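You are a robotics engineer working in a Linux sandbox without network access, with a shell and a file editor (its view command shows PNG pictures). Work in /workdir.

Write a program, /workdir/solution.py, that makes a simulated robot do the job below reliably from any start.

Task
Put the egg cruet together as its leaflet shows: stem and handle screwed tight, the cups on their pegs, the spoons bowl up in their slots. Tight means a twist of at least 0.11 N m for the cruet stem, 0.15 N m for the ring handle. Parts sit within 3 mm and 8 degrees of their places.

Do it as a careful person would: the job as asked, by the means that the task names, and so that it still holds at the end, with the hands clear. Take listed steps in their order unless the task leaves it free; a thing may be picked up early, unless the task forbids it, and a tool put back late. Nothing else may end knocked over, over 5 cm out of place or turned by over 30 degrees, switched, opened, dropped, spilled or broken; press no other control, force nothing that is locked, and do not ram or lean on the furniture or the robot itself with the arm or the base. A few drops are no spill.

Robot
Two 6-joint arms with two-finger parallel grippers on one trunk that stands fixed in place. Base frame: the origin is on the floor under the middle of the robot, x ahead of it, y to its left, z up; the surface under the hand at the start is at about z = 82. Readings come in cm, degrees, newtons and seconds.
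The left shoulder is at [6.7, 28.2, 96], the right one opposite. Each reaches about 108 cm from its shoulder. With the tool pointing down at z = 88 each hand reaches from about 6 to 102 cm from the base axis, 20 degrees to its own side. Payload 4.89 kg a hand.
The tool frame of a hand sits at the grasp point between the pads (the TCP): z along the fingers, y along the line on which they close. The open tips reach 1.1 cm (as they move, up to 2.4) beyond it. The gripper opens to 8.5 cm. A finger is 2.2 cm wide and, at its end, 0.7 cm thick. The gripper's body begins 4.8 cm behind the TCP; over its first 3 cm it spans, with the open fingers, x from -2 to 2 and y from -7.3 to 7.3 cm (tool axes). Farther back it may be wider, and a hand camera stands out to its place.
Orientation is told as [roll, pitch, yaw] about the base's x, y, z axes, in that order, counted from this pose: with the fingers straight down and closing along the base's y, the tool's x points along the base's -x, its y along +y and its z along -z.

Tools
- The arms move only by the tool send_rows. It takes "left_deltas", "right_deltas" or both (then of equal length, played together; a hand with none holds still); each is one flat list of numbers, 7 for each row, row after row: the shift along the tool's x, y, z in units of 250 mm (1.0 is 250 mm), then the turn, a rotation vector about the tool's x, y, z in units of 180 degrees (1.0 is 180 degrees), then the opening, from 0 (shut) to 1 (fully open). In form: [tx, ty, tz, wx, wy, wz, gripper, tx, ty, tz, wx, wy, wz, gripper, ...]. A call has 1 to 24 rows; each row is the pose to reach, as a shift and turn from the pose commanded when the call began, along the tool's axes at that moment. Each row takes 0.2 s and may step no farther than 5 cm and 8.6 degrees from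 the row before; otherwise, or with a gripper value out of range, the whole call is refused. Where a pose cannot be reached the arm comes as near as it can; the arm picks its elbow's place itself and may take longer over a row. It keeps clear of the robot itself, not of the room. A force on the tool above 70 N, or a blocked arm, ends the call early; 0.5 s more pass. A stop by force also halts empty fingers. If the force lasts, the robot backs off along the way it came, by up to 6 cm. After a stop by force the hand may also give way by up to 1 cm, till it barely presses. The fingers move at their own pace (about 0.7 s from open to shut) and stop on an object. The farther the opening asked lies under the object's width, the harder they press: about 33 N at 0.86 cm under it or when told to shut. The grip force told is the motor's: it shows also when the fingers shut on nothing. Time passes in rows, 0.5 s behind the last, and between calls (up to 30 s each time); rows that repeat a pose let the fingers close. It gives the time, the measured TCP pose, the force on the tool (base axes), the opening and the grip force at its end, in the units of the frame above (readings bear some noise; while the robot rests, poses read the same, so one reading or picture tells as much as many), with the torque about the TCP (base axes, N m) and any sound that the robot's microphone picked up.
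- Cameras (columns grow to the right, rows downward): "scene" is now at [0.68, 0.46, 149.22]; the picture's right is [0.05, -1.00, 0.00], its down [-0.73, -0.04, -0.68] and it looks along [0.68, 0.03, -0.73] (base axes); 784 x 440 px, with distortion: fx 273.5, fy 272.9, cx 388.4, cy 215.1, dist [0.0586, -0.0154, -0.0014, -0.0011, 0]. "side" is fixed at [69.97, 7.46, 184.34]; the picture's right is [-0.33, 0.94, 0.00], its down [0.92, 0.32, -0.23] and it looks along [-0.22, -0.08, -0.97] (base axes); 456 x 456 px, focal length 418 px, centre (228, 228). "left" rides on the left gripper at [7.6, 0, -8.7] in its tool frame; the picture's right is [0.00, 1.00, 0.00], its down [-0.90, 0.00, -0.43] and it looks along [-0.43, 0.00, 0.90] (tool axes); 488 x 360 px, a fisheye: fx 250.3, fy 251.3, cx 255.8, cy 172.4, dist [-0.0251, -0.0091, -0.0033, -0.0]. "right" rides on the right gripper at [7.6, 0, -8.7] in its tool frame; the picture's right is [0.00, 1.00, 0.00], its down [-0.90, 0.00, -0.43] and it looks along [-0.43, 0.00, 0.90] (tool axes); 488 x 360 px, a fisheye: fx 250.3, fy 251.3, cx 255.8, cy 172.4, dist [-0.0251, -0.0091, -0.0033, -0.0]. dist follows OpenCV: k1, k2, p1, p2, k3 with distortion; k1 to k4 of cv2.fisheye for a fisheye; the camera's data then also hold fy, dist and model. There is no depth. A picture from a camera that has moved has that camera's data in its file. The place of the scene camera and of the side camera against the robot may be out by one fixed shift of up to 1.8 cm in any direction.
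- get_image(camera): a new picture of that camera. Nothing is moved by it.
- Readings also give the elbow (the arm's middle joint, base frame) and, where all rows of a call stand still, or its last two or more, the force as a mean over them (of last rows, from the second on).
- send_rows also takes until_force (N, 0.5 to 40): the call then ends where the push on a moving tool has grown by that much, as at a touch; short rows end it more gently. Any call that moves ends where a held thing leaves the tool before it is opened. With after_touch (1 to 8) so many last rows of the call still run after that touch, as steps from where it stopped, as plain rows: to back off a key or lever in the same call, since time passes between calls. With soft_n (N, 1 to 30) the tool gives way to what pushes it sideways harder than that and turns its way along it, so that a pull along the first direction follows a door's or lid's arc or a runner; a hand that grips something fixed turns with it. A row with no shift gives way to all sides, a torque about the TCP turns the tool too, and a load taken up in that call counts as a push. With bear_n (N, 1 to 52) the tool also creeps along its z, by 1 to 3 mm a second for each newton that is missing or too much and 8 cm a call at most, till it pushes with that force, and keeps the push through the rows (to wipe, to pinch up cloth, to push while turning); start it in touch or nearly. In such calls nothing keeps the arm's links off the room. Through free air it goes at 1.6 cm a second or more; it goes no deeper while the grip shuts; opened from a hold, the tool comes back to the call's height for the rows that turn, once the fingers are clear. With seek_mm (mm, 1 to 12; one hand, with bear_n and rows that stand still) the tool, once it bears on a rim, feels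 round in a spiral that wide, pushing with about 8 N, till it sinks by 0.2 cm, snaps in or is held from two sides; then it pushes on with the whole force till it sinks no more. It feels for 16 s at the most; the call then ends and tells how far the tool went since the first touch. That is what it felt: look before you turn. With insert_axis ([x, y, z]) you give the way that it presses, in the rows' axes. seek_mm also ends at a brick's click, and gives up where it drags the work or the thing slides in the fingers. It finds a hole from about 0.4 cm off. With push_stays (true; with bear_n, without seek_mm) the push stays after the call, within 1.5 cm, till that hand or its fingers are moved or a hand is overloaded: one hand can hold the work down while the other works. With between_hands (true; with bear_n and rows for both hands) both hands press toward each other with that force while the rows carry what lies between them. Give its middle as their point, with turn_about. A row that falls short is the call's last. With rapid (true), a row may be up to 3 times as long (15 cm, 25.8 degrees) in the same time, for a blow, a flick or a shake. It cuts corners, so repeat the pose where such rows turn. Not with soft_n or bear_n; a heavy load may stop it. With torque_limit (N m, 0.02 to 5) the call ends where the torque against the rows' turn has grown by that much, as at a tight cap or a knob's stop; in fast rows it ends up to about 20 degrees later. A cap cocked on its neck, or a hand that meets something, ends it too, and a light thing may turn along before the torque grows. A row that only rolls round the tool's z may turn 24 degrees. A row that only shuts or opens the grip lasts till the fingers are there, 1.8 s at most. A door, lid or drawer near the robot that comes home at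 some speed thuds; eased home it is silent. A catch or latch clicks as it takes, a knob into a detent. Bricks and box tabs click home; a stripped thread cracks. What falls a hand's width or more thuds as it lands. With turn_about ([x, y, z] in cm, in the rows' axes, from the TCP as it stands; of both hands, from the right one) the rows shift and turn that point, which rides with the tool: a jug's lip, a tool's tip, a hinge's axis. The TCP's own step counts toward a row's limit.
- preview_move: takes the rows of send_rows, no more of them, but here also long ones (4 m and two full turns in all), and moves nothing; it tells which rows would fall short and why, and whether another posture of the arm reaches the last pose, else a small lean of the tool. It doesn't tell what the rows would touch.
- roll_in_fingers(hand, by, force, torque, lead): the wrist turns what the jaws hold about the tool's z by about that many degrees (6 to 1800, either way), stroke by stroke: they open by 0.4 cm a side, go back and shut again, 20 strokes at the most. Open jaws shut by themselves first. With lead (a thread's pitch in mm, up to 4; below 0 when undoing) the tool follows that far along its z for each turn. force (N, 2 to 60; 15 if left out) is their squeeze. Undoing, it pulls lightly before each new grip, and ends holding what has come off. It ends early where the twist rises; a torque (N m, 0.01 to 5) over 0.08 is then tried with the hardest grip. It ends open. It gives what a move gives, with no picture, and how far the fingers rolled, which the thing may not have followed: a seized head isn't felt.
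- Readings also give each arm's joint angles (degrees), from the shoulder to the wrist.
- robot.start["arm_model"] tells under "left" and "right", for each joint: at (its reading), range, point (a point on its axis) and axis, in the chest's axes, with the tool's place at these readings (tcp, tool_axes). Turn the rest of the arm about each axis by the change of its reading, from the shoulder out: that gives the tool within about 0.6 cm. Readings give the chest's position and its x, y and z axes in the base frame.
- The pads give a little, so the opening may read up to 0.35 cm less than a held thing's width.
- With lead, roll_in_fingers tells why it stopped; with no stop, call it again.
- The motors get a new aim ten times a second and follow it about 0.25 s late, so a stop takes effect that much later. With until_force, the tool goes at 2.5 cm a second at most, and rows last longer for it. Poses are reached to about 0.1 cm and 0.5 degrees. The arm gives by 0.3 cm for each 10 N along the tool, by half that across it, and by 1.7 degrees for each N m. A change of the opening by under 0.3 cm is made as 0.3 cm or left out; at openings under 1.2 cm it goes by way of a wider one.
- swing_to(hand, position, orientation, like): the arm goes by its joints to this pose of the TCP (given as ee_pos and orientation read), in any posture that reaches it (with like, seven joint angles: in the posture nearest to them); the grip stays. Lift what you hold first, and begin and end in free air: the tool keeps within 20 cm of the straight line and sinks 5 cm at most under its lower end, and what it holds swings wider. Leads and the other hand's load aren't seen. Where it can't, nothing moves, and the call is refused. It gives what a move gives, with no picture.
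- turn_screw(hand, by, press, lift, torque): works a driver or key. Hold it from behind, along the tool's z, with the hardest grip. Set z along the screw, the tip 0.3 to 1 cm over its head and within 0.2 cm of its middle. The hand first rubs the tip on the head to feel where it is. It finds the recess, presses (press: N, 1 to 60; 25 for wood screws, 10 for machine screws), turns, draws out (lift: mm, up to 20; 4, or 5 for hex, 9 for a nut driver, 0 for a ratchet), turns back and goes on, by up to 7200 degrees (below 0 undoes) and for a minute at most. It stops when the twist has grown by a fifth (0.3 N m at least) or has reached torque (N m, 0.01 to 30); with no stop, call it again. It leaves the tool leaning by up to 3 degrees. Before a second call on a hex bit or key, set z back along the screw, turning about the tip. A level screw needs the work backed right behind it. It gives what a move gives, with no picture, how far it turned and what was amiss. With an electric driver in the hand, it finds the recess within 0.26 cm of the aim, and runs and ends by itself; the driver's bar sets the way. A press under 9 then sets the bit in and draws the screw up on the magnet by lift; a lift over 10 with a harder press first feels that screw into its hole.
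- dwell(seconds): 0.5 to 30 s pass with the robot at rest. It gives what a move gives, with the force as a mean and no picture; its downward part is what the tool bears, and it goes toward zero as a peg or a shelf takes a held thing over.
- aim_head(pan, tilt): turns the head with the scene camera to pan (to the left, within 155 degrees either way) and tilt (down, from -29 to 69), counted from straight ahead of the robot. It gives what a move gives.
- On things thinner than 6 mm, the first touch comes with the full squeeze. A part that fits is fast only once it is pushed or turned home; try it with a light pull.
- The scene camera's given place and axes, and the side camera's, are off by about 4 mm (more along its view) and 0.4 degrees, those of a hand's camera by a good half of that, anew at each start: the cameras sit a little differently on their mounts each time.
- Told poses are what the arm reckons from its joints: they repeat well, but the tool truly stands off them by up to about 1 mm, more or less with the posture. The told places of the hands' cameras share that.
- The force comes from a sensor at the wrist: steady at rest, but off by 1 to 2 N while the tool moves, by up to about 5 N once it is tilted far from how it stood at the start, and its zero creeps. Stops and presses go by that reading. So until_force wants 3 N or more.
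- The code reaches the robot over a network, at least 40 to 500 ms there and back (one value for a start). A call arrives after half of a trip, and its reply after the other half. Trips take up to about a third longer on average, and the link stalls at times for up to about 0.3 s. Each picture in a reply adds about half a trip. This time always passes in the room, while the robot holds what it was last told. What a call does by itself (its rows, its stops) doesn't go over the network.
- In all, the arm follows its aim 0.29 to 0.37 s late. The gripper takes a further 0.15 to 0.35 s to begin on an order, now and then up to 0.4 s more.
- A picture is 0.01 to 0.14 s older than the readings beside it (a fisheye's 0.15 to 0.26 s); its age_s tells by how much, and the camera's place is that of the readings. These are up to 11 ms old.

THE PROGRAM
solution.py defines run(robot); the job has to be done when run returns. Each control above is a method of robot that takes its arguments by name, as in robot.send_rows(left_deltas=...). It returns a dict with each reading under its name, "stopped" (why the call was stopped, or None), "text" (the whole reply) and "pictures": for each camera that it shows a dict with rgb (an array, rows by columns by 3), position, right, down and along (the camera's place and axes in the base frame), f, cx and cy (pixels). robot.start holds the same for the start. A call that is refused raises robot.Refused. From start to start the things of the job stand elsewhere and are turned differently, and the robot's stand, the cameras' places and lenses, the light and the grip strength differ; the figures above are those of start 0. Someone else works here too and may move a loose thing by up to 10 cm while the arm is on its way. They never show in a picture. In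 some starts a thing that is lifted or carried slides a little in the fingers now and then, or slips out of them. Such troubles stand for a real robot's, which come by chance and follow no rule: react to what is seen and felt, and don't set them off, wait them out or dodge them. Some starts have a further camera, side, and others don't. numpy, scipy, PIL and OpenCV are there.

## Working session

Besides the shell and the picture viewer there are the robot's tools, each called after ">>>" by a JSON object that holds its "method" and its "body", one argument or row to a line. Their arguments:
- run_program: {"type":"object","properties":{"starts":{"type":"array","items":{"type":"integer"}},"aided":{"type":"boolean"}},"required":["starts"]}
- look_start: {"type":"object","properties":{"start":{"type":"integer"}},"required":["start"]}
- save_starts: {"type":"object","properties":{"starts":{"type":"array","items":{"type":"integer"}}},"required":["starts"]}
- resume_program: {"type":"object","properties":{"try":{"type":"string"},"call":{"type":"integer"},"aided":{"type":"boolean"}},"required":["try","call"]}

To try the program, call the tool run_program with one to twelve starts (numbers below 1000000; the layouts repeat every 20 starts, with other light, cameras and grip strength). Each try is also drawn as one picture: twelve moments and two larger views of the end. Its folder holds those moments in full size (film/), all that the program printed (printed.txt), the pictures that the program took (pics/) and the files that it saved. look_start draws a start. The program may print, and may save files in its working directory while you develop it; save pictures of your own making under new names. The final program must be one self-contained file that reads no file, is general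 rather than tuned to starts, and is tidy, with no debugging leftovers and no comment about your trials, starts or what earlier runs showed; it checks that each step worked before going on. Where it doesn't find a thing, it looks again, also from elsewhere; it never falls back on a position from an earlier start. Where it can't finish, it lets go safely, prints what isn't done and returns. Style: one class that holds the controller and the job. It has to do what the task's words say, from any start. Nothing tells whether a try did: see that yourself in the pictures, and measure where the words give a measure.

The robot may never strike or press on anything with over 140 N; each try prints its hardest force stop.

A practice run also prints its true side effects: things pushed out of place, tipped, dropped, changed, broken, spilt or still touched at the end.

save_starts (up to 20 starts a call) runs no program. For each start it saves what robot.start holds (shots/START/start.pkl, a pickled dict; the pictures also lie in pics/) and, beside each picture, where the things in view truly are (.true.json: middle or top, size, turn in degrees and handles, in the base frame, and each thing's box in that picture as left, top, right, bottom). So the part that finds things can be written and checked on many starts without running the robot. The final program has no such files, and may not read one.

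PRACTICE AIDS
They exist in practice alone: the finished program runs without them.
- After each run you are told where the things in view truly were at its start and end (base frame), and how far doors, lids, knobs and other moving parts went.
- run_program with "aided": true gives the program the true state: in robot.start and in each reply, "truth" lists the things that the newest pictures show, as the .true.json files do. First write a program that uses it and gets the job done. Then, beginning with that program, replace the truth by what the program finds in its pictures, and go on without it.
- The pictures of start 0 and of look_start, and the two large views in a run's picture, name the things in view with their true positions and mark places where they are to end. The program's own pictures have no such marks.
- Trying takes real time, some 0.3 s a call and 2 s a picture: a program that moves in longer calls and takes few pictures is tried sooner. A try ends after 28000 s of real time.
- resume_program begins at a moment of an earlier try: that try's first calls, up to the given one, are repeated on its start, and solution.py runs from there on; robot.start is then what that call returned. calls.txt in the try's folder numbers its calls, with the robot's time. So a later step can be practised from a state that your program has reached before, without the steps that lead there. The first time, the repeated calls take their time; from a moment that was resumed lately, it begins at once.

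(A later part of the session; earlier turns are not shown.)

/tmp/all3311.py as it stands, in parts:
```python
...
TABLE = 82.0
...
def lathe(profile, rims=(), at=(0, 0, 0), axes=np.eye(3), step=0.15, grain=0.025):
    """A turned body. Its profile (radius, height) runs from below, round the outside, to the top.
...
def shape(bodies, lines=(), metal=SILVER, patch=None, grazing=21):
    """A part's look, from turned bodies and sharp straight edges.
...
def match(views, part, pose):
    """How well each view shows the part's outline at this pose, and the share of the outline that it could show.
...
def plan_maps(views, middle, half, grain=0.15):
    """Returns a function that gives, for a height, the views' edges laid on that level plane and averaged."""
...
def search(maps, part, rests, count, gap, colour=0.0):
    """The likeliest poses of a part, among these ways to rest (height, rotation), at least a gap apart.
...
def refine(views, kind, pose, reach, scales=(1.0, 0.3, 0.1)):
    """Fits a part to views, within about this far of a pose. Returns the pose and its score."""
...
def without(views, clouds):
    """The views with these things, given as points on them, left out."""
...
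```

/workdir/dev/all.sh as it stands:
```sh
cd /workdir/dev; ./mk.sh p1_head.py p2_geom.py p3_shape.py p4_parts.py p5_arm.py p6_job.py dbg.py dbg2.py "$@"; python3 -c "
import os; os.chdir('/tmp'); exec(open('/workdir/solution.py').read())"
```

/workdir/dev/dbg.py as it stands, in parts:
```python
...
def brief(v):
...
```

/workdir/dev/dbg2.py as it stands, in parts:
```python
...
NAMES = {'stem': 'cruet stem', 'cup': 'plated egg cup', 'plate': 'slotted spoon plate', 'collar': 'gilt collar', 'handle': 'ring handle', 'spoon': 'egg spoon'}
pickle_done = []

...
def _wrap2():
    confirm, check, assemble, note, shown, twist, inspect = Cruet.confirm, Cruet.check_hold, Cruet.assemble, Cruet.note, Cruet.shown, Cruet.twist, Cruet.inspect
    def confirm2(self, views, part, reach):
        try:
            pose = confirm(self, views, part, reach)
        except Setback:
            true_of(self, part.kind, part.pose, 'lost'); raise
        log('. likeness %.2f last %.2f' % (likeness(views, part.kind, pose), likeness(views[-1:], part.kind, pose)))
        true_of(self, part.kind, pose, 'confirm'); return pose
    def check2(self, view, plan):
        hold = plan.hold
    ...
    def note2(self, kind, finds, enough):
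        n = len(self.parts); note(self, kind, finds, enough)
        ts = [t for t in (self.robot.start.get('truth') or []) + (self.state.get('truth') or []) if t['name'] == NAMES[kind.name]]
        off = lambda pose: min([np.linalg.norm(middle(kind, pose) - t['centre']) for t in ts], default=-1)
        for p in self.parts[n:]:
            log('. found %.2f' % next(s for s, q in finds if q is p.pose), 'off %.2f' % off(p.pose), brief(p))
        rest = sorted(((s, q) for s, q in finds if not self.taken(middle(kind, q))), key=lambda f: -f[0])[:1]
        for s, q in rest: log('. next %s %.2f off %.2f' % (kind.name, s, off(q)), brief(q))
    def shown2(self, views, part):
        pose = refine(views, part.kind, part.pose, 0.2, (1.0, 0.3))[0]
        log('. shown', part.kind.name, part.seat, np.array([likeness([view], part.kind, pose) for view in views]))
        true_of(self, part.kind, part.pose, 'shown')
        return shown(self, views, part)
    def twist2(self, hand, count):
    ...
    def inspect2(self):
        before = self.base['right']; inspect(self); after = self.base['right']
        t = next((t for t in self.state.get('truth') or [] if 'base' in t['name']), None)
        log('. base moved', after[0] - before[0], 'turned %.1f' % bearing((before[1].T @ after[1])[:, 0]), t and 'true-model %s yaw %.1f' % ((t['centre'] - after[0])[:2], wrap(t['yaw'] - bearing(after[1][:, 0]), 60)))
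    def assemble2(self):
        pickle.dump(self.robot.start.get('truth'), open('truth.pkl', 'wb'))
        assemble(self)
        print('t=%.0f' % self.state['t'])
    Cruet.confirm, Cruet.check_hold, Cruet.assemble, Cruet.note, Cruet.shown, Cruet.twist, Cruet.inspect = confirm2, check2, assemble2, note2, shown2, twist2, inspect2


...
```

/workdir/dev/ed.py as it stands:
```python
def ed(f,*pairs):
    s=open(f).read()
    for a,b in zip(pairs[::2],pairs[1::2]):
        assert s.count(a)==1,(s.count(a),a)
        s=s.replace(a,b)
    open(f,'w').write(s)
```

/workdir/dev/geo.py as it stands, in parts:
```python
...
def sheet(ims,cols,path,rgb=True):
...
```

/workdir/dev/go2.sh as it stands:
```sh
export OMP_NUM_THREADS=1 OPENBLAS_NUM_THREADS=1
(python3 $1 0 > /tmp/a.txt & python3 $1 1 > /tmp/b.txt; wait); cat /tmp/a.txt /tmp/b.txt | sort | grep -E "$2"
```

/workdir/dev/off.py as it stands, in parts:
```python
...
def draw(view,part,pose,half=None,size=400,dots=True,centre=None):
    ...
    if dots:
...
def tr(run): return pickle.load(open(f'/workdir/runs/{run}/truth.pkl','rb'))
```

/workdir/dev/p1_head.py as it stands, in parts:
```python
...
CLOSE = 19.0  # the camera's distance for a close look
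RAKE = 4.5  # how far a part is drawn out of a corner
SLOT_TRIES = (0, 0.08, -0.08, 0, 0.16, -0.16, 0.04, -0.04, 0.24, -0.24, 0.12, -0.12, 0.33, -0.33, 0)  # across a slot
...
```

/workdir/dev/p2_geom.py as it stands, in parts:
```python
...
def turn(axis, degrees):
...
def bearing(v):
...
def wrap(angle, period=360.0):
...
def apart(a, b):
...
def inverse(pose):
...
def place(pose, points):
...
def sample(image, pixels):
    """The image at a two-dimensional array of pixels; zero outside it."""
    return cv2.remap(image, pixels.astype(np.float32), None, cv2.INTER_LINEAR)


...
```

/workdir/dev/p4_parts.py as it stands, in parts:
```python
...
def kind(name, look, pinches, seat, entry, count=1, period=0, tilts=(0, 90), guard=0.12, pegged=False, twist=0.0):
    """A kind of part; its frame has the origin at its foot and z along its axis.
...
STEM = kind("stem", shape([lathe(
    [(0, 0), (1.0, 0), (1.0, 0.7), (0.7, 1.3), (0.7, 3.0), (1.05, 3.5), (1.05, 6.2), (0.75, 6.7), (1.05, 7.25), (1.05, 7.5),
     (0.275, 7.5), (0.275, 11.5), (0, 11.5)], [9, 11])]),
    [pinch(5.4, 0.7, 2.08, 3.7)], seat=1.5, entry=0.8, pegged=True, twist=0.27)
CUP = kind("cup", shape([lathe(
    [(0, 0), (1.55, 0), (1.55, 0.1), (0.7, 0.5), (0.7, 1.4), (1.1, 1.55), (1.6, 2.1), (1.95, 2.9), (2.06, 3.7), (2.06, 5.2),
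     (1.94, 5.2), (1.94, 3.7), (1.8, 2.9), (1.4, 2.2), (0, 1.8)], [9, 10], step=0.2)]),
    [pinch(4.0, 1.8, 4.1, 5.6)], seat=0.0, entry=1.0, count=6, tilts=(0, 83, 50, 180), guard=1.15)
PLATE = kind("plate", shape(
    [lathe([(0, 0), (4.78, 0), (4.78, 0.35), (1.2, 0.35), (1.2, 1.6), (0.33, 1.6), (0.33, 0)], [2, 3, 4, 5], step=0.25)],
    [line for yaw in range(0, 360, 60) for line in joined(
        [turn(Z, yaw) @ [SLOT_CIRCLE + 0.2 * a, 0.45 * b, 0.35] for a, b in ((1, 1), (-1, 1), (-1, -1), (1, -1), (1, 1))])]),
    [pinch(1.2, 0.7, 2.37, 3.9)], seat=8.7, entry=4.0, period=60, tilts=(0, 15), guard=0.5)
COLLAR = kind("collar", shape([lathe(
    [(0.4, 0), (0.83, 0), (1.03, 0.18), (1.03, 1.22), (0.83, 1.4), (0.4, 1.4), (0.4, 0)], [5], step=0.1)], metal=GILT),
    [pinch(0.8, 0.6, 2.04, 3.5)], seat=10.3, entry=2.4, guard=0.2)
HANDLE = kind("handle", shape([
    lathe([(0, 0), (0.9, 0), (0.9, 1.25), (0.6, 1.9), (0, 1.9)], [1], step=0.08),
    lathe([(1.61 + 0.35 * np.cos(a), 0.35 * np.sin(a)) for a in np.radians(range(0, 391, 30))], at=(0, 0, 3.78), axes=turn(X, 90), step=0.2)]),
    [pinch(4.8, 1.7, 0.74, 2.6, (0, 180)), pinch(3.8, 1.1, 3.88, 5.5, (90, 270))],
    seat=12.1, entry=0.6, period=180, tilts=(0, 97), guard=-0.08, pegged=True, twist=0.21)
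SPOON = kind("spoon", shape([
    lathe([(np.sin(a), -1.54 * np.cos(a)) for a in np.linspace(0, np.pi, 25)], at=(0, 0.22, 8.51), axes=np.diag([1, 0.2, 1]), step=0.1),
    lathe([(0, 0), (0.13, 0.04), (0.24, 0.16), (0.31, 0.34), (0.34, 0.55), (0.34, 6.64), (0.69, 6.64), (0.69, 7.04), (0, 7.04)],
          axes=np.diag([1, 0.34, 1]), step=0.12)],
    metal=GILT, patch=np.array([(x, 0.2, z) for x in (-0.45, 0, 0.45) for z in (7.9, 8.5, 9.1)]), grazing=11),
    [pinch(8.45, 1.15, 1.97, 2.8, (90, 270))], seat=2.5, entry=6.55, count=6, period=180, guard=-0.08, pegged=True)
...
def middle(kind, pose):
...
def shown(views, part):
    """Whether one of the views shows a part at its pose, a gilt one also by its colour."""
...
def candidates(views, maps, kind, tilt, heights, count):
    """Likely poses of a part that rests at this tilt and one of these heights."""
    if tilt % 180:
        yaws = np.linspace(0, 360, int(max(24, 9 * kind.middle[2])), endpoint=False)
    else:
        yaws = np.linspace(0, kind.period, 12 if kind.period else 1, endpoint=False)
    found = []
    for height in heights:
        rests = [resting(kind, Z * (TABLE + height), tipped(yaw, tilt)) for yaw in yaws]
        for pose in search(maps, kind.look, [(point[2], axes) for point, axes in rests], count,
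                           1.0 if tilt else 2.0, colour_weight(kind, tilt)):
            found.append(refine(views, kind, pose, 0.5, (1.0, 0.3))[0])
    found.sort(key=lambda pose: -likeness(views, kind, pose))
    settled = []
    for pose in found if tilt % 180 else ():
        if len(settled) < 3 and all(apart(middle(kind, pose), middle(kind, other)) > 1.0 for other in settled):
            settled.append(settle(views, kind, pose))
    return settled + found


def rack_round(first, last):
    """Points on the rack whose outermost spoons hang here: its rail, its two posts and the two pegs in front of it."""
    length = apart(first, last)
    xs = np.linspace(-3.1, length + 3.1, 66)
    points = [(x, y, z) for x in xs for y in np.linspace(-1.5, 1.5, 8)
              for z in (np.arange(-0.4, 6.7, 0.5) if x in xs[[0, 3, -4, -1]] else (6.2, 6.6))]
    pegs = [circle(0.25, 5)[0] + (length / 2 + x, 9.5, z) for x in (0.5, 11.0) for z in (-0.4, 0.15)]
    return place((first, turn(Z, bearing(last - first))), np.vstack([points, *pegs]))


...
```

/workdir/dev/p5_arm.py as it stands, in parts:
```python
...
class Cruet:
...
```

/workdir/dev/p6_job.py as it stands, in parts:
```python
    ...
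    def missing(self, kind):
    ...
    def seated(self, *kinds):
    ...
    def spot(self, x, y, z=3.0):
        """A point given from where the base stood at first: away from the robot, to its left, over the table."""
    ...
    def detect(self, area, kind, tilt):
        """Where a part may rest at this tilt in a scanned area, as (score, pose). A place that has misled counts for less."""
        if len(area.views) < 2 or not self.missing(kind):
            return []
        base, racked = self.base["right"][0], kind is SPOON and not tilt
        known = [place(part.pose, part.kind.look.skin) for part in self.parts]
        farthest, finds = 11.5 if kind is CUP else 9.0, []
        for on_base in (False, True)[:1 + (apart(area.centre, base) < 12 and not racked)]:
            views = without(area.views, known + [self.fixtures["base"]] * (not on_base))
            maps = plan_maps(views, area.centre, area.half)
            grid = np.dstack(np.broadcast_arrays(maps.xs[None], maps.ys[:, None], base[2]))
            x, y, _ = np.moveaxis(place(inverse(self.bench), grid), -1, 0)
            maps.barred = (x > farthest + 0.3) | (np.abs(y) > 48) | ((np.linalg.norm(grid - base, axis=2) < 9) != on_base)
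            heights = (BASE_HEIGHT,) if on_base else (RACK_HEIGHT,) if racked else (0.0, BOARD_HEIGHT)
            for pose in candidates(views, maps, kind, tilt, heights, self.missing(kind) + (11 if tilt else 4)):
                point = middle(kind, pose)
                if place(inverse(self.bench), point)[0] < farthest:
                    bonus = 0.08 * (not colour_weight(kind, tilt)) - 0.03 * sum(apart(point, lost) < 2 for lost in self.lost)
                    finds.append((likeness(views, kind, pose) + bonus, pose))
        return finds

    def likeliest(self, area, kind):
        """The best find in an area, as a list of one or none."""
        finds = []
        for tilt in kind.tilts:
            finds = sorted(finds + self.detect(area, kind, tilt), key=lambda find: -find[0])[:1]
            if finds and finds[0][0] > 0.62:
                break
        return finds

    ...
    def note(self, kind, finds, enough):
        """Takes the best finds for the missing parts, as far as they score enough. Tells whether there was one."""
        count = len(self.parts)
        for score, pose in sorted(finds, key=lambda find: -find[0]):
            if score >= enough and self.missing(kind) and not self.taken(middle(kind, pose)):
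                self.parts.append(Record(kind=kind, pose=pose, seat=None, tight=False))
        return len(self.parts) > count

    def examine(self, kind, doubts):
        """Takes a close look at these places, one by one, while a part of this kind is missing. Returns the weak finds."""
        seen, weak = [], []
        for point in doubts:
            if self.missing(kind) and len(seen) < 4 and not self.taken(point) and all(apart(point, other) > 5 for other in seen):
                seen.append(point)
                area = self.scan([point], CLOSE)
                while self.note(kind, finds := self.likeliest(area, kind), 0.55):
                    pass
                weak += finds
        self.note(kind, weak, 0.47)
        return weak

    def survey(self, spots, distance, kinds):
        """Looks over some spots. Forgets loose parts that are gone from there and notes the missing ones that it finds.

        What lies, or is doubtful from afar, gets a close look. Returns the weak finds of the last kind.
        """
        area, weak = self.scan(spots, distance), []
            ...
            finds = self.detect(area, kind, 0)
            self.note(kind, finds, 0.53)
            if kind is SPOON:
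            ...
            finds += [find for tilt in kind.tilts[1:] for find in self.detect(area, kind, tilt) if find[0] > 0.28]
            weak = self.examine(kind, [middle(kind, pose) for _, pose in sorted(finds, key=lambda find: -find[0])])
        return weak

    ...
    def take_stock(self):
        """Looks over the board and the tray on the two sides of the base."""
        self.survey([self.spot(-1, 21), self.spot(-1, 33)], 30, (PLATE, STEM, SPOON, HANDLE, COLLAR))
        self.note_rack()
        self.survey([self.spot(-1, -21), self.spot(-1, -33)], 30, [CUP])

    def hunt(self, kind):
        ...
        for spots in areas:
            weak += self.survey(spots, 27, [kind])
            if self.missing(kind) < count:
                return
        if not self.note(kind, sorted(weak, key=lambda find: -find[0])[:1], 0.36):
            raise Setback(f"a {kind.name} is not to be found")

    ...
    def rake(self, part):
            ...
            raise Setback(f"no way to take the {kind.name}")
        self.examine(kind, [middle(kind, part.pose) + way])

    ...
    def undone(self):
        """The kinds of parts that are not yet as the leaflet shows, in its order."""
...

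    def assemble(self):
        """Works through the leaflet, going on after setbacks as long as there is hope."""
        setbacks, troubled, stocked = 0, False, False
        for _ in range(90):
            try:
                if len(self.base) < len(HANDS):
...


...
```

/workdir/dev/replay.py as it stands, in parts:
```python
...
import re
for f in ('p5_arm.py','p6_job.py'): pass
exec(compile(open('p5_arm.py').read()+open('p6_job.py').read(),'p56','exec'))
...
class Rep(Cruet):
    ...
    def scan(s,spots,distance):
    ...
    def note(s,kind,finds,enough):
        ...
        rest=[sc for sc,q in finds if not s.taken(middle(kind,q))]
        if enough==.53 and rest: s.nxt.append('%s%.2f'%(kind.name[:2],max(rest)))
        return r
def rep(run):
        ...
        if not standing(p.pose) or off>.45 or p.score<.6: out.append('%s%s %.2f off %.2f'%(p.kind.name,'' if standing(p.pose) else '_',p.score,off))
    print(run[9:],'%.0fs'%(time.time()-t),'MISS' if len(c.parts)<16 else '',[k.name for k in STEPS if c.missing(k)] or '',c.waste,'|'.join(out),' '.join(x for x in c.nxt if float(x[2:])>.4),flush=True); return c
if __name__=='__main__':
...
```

View /workdir/v/a.png

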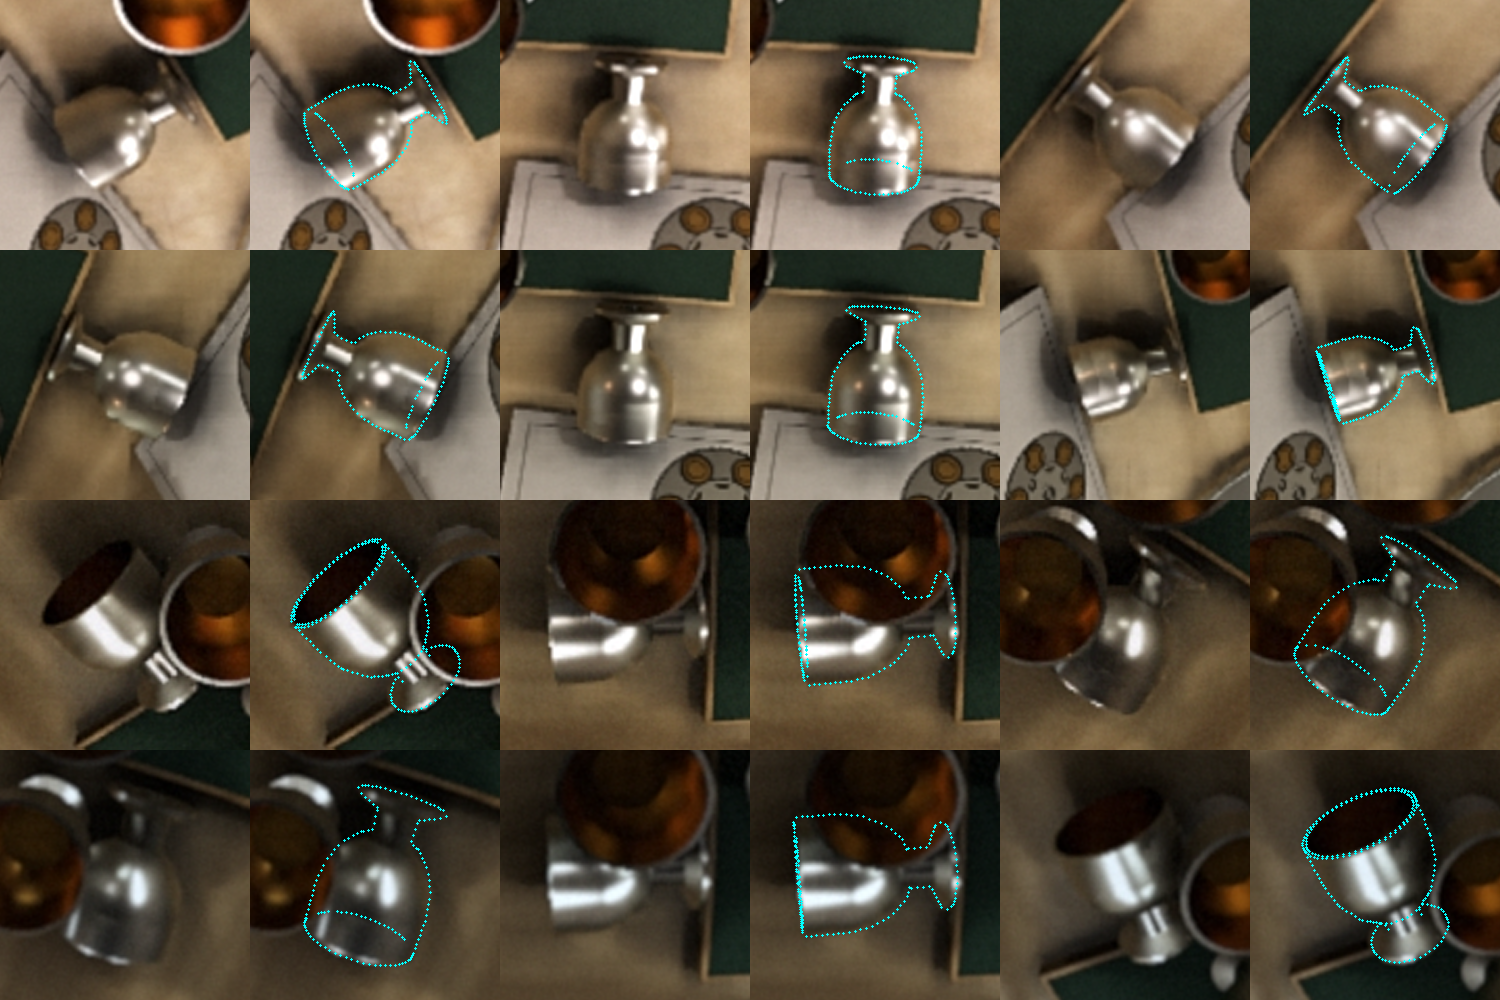

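```bash
cd /workdir/dev; python3 - <<'EOF'
from ed import ed
ed('p4_parts.py','''     (1.94, 5.2), (1.94, 3.7), (1.8, 2.9), (1.4, 2.2), (0, 1.8)], [9, 10], step=0.2)]),''','''     (1.94, 5.2), (1.94, 5.1), (0, 5.1)], [9, 10], step=0.2)]),''')
ed('p6_job.py','def examine(self, kind, doubts):','def examine(self, kind, doubts, enough):',
'self.note(kind, weak, 0.47)','self.note(kind, weak, enough)',
'def survey(self, spots, distance, kinds):','def survey(self, spots, distance, kinds, enough):',
'''            weak = self.examine(kind, [middle(kind, pose) for _, pose in sorted(finds, key=lambda find: -find[0])])''','''            weak = self.examine(kind, [middle(kind, pose) for _, pose in ranked(finds)], enough)''',
'(PLATE, STEM, SPOON, HANDLE, COLLAR))','(PLATE, STEM, SPOON, HANDLE, COLLAR), FAINT)',
'30, [CUP])','30, [CUP], FAINT)',
'self.survey(spots, 27, [kind])','self.survey(spots, 27, [kind], FAIR)',
'''        if not self.note(kind, sorted(weak, key=lambda find: -find[0])[:1], 0.36):''','''        if not self.note(kind, ranked(weak)[:1], FAINT):''',
'''self.examine(kind, [middle(kind, part.pose) + way])''','''self.examine(kind, [middle(kind, part.pose) + way], FAINT)''',
'''in sorted(finds, key=lambda find: -find[0]):''','in ranked(finds):',
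'''sorted(finds + self.detect(area, kind, tilt), key=lambda find: -find[0])[:1]''','ranked(finds + self.detect(area, kind, tilt))[:1]',
'self.likeliest(area, kind), 0.55)','self.likeliest(area, kind), SURE)',
'finds[0][0] > 0.62','finds[0][0] > SURE + 0.07',
'self.note(kind, finds, 0.53)','self.note(kind, finds, SURE)')
ed('p4_parts.py','def rack_round(','''def ranked(finds):
    return sorted(finds, key=lambda find: -find[0])


def rack_round(''')
ed('p1_head.py','RAKE = 4.5','''FAINT, FAIR, SURE = 0.38, 0.47, 0.55  # how well a part has to match the pictures
RAKE = 4.5''')
ed('replay.py',"if enough==.53 and rest: s.nxt.append('%s%.2f'%(kind.name[:2],max(rest)))","if len(finds)>3 and rest: s.nxt.append('%s%.2f %s'%(kind.name[:2],max(rest),place(inverse(s.bench),next(q for sc,q in finds if sc==max(rest))[0])))","float(x[2:])>.4","float(x[2:6])>.45")
EOF
python3 t44.py | grep -v '^   \(0\|180\)' | sed 's/np.float32//g'; export OMP_NUM_THREADS=1; (python3 replay.py 016_start67 017_start90 & python3 replay.py 016_start71 017_start82; wait); python3 - <<'EOF'
from replay import *
for run in ('016_start67','016_start71','017_start82','017_start90'):
    c=Rep(run); print(run,[(t['name'][:12],place(inverse(c.bench),np.array(t.get('centre',t.get('top'))))) for t in tr(run) if t['name'] in ('gilt collar','ring handle')])
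EOF
```

```text
019_start103 [70.0, -44.9, 83.9] 82 -71.0 [  9.03 -16.89   1.9 ]
  true fit 0.3957792587146347 (array([0.53, 0.3 , 0.35]), array([1., 1., 1.], dtype=float32)) 0.2773426
   83 [((0.45), 0.1), ((0.43), 1.6), ((0.39), 1.3), ((0.38), 1.0)]
   50 [((0.36), 1.2), ((0.35), 1.1), ((0.34), 2.1), ((0.33), 2.1)]
016_start83 [70.0, -44.9, 83.9] 82 -71.0 [  9.04 -16.88   1.9 ]
  true fit 0.44132323709615967 (array([0.46, 0.41, 0.45]), array([1., 1., 1.], dtype=float32)) 0.3030907
   83 [((0.51), 0.1), ((0.51), 0.1), ((0.36), 1.5), ((0.36), 2.1)]
   50 [((0.39), 2.4), ((0.37), 2.5), ((0.37), 2.5), ((0.34), 2.2)]
019_start108 [63.7, -47.6, 83.9] 83 -178.0 [  1.68 -38.22   1.9 ]
  true fit 0.40071997857134595 (array([0.59, 0.27, 0.35]), array([1., 1., 1.], dtype=float32)) 0.2237964
   83 [((0.46), 0.2), ((0.46), 0.2), ((0.45), 0.2), ((0.29), 0.8)]
   50 [((0.36), 2.5), ((0.35), 2.9), ((0.35), 2.1), ((0.33), 2.6)]
016_start68 [63.7, -47.6, 83.9] 83 -178.0 [  1.68 -38.19   1.9 ]
  true fit 0.38897079012170344 (array([0.37, 0.22, 0.58]), array([1., 1., 1.], dtype=float32)) 0.2539735
   83 [((0.45), 0.2), ((0.45), 0.2), ((0.31), 0.7), ((0.3), 0.6)]
   50 [((0.37), 2.9), ((0.34), 2.8), ((0.32), 2.8), ((0.32), 1.9)]
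67 42s   [3, 3] handle_ 0.62 off 0.09|cup_ 0.56 off 0.21 co0.53 [ 8.97 34.62  1.14]
71 44s   [3, 3] cup_ 0.80 off 0.03|cup_ 0.55 off 0.14 co0.53 [ 9.   34.59  1.14]
82 25s   [3] cup_ 0.65 off 0.07 ha0.51 [-5.53 32.56  1.06]
90 38s MISS ['handle'] [0, 3, 0, 3] cup_ 0.68 off 0.07 
016_start67 [('gilt collar', array([-4.09, 28.25,  1.6 ])), ('ring handle', array([-4.52, 32.26,  1.6 ]))]
016_start71 [('gilt collar', array([-2.28, 34.08,  1.6 ])), ('ring handle', array([-8.71, 27.38,  3.8 ]))]
017_start82 [('gilt collar', array([-5.52, 32.64,  1.6 ])), ('ring handle', array([-7.35, 26.86,  3.8 ]))]
017_start90 [('gilt collar', array([-2.18, 29.55,  1.6 ])), ('ring handle', array([-8.54, 27.33,  3.8 ]))]
```

```bash
cd /workdir/dev; sed -i 's/(PLATE, STEM, SPOON, HANDLE, COLLAR)/(PLATE, STEM, SPOON, COLLAR, HANDLE)/' p6_job.py; cat > t45.py <<'EOF'
from replay import *
ims=[]
for run in ('017_start90','017_start82','016_start71','016_start75','017_start89','017_start97','019_start102','019_start109','019_start111'):
    c=Rep(run); c.nxt=[]; t=next(t for t in tr(run) if t['name']=='ring handle'); sp=[c.spot(-1, 21), c.spot(-1, 33)]
    c.survey(sp,30,(PLATE,STEM,SPOON,COLLAR),.38); area=c.scan(sp,30)
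    f=ranked(c.detect(area,HANDLE,0)); pose,s=refine(area.views,HANDLE,(np.array(t['centre'])-2.87*Z,turn(Z,t['yaw'])),.3)
    print(run,'true %.2f'%s,match(area.views,HANDLE.look,pose)[0],['%.2f %.1f %.0f'%(s,np.linalg.norm(middle(HANDLE,p)-t['centre']),wrap(bearing(p[1][:,0])-t['yaw'],180)) for s,p in f[:3]],c.nxt,['%.2f'%p.score for p in c.parts if p.kind is COLLAR])
    if run=='017_start90': ims+=[draw(v,HANDLE.look,pose,size=200,half=40,dots=d) for d in (0,1) for v in area.views]
sheet(ims,6,'/workdir/v/a.png')
EOF
python3 t45.py
```

```text
017_start90 true 0.58 [0.37 0.6  0.66 0.47 0.63 0.74] ['0.37 15.6 -19', '0.32 1.6 -40', '0.29 1.1 -43'] ['pl0.27 [-8.64  8.74  0.19]', 'st0.32 [-0.21 13.84  1.14]', 'sp0.16 [-6.48 46.9   1.41]', 'co0.43 [ 8.76 22.57  1.05]'] ['0.78']
017_start82 true 0.62 [0.4  0.66 0.76 0.55 0.61 0.77] ['0.70 0.1 -1', '0.36 15.5 -24', '0.32 1.5 -44'] ['pl0.25 [-7.79 38.55  0.76]', 'st0.39 [-6.54 48.09  0.19]', 'sp0.12 [-6.23 47.63  1.41]', 'co0.36 [ 8.72 29.51  1.13]'] ['0.85']
016_start71 true 0.60 [0.46 0.66 0.71 0.43 0.57 0.77] ['0.68 0.2 -1', '0.55 0.7 -1', '0.36 15.5 -18'] ['pl0.26 [-8.74  8.47 -0.17]', 'st0.36 [-6.71 48.03  0.13]', 'sp0.14 [-4.12 37.82  1.79]', 'co0.53 [ 9.   34.59  1.14]'] ['0.86']
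016_start75 true 0.68 [0.63 0.68 0.78 0.66 0.62 0.69] ['0.77 0.1 1', '0.53 0.7 1', '0.30 15.3 -7'] ['pl0.33 [-6.63 48.37  0.76]', 'st0.32 [ 2.5  39.52  1.03]', 'sp0.16 [-4.67 29.53  1.77]', 'co0.27 [ 8.89 22.49  0.86]'] ['0.84']
017_start89 true 0.60 [0.49 0.66 0.77 0.53 0.58 0.6 ] ['0.70 0.1 -1', '0.44 15.1 -19', '0.32 1.2 -47'] ['pl0.30 [-7.19 48.66  1.05]', 'st0.38 [-6.53 48.06  0.19]', 'sp0.16 [-4.55 28.25  1.41]', 'co0.33 [ 2.53 39.66  0.98]'] ['0.85']
017_start97 true 0.60 [0.44 0.66 0.74 0.52 0.63 0.59] ['0.68 0.2 0', '0.60 0.7 1', '0.41 16.2 35'] ['pl0.31 [-6.61 48.14  0.76]', 'st0.37 [-6.69 48.14  0.09]', 'sp0.21 [-9.21 21.49  1.74]', 'co0.41 [ 8.78 29.53  0.84]'] ['0.87']
019_start102 true 0.60 [0.56 0.68 0.74 0.47 0.59 0.58] ['0.68 0.2 -1', '0.40 15.5 -28', '0.38 16.0 37'] ['pl0.31 [-6.51 48.08  0.76]', 'st0.33 [ 2.22 14.53  1.14]', 'sp0.11 [ 3.98 34.02  1.79]', 'co0.35 [ 8.87 29.51  0.8 ]'] ['0.81']
019_start109 true 0.59 [0.51 0.65 0.76 0.59 0.46 0.57] ['0.68 0.1 0', '0.43 15.0 -22', '0.38 15.5 -32'] ['pl0.37 [-6.55 48.57  1.05]', 'st0.32 [ 2.6  39.5   1.11]', 'sp0.18 [-4.32 28.73  1.41]', 'co0.31 [-7.53 27.51  0.9 ]'] ['0.81']
019_start111 true 0.59 [0.48 0.6  0.78 0.42 0.58 0.71] ['0.67 0.2 -0', '0.59 0.7 -0', '0.38 16.2 36'] ['pl0.33 [-6.87 48.63  0.96]', 'st0.37 [-6.74 48.09  0.15]', 'sp0.13 [-4.06 37.98  1.79]', 'co0.43 [ 8.75 29.54  0.95]'] ['0.82']
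```

```bash
cd /workdir/dev; cat > t46.py <<'EOF'
from replay import *
import itertools
BOSS=shape([lathe([(0, 0), (0.9, 0), (0.9, 1.25), (0.6, 1.9), (0, 1.9)], [1,2], step=0.08)])
for run in ('017_start90','017_start82','016_start71','016_start75','017_start89','017_start97','019_start102','019_start109','019_start111')[int(sys.argv[1])::2]:
    c=Rep(run); c.nxt=[]; t=next(t for t in tr(run) if t['name']=='ring handle'); sp=[c.spot(-1, 21), c.spot(-1, 33)]
    c.survey(sp,30,(PLATE,STEM,SPOON,COLLAR),.38); area=c.scan(sp,30); V=without(area.views,[place(p.pose,p.kind.look.skin) for p in c.parts]+[c.fixtures['base']]); out=[]
    for sub in (range(6),(0,1,2),(3,4,5),(0,2,4),(1,3,5)):
        views=[V[i] for i in sub]; maps=plan_maps(views,area.centre,area.half); grid = np.dstack(np.broadcast_arrays(maps.xs[None], maps.ys[:, None], 83.)); x, y, _ = np.moveaxis(place(inverse(c.bench), grid), -1, 0); maps.barred=(x>9.3)|(abs(y)>48)
        row=[]
        for look,n,gap in ((HANDLE.look,12,2.),(HANDLE.look,12,1.),(BOSS,1,1.)):
            P=search(maps,look,[(TABLE+.95,turn(Z,y)) for y in np.linspace(0,180,n,endpoint=False)],30,gap)
            row.append(next((i for i,p in enumerate(P) if apart(p[0],t['centre'])<.65),'-'))
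        out.append('/'.join(map(str,row)))
    print(run,*out)
EOF
bash go2.sh t46.py .
```

```text
016_start71 1/1/- 0/0/- 4/7/- 0/0/- -/2/-
016_start75 0/0/- 0/0/- 0/0/- 0/0/- 0/0/15
017_start82 3/3/- -/2/- 2/2/- 4/4/- 0/0/-
017_start89 0/0/- -/3/- 0/0/- 1/1/- 0/0/-
017_start90 -/5/- 0/0/- -/4/- 2/2/- -/2/-
017_start97 3/4/- 0/0/27 3/4/- 3/4/- 1/1/-
019_start102 2/3/- 0/0/- -/23/- 0/0/- 1/1/-
019_start109 1/1/- 0/0/- -/2/- 1/1/- 0/0/-
019_start111 1/1/- 0/0/- -/11/- 0/0/- -/3/-
```

```bash
cd /workdir/dev; python3 - <<'EOF'
from ed import ed
ed('p4_parts.py','1.0 if tilt else 2.0','1.0 if tilt or kind is HANDLE else 2.0')
ed('p6_job.py','self.missing(kind) + (11 if tilt else 4))','self.missing(kind) + 11)')
ed('dbg2.py','''    confirm, check, assemble, note, shown, twist, inspect = Cruet.confirm, Cruet.check_hold, Cruet.assemble, Cruet.note, Cruet.shown, Cruet.twist, Cruet.inspect
''','''    global shown
    shown0 = shown
    confirm, check, assemble, note, twist, inspect, advance = Cruet.confirm, Cruet.check_hold, Cruet.assemble, Cruet.note, Cruet.twist, Cruet.inspect, Cruet.advance
    call = Cruet.call
    def call2(self, control, **a):
        if self.state['t'] > CAP: raise TimeoutError
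        return call(self, control, **a)
    Cruet.call = call2
''',
'n = len(self.parts); note(self, kind, finds, enough)','n = len(self.parts); r = note(self, kind, finds, enough)',
'''(kind.name, s, off(q)), brief(q))
''','''(kind.name, s, off(q)), brief(q))
        return r
''','def shown2(self, views, part):\n','def shown2(views, part):\n        if not views: return False\n','return shown(self, views, part)','return shown0(views, part)',
'''        assemble(self)
''','''        try:
            assemble(self)
        except TimeoutError:
            print('CAP', [k.name for k in self.undone()], len(self.seated(SPOON)))
''',
'Cruet.note, Cruet.shown, Cruet.twist, Cruet.inspect = confirm2','Cruet.note, shown, Cruet.twist, Cruet.inspect = confirm2',
'pickle_done = []','CAP = 1500')
EOF
bash all.sh
```

```text
(no output)
```

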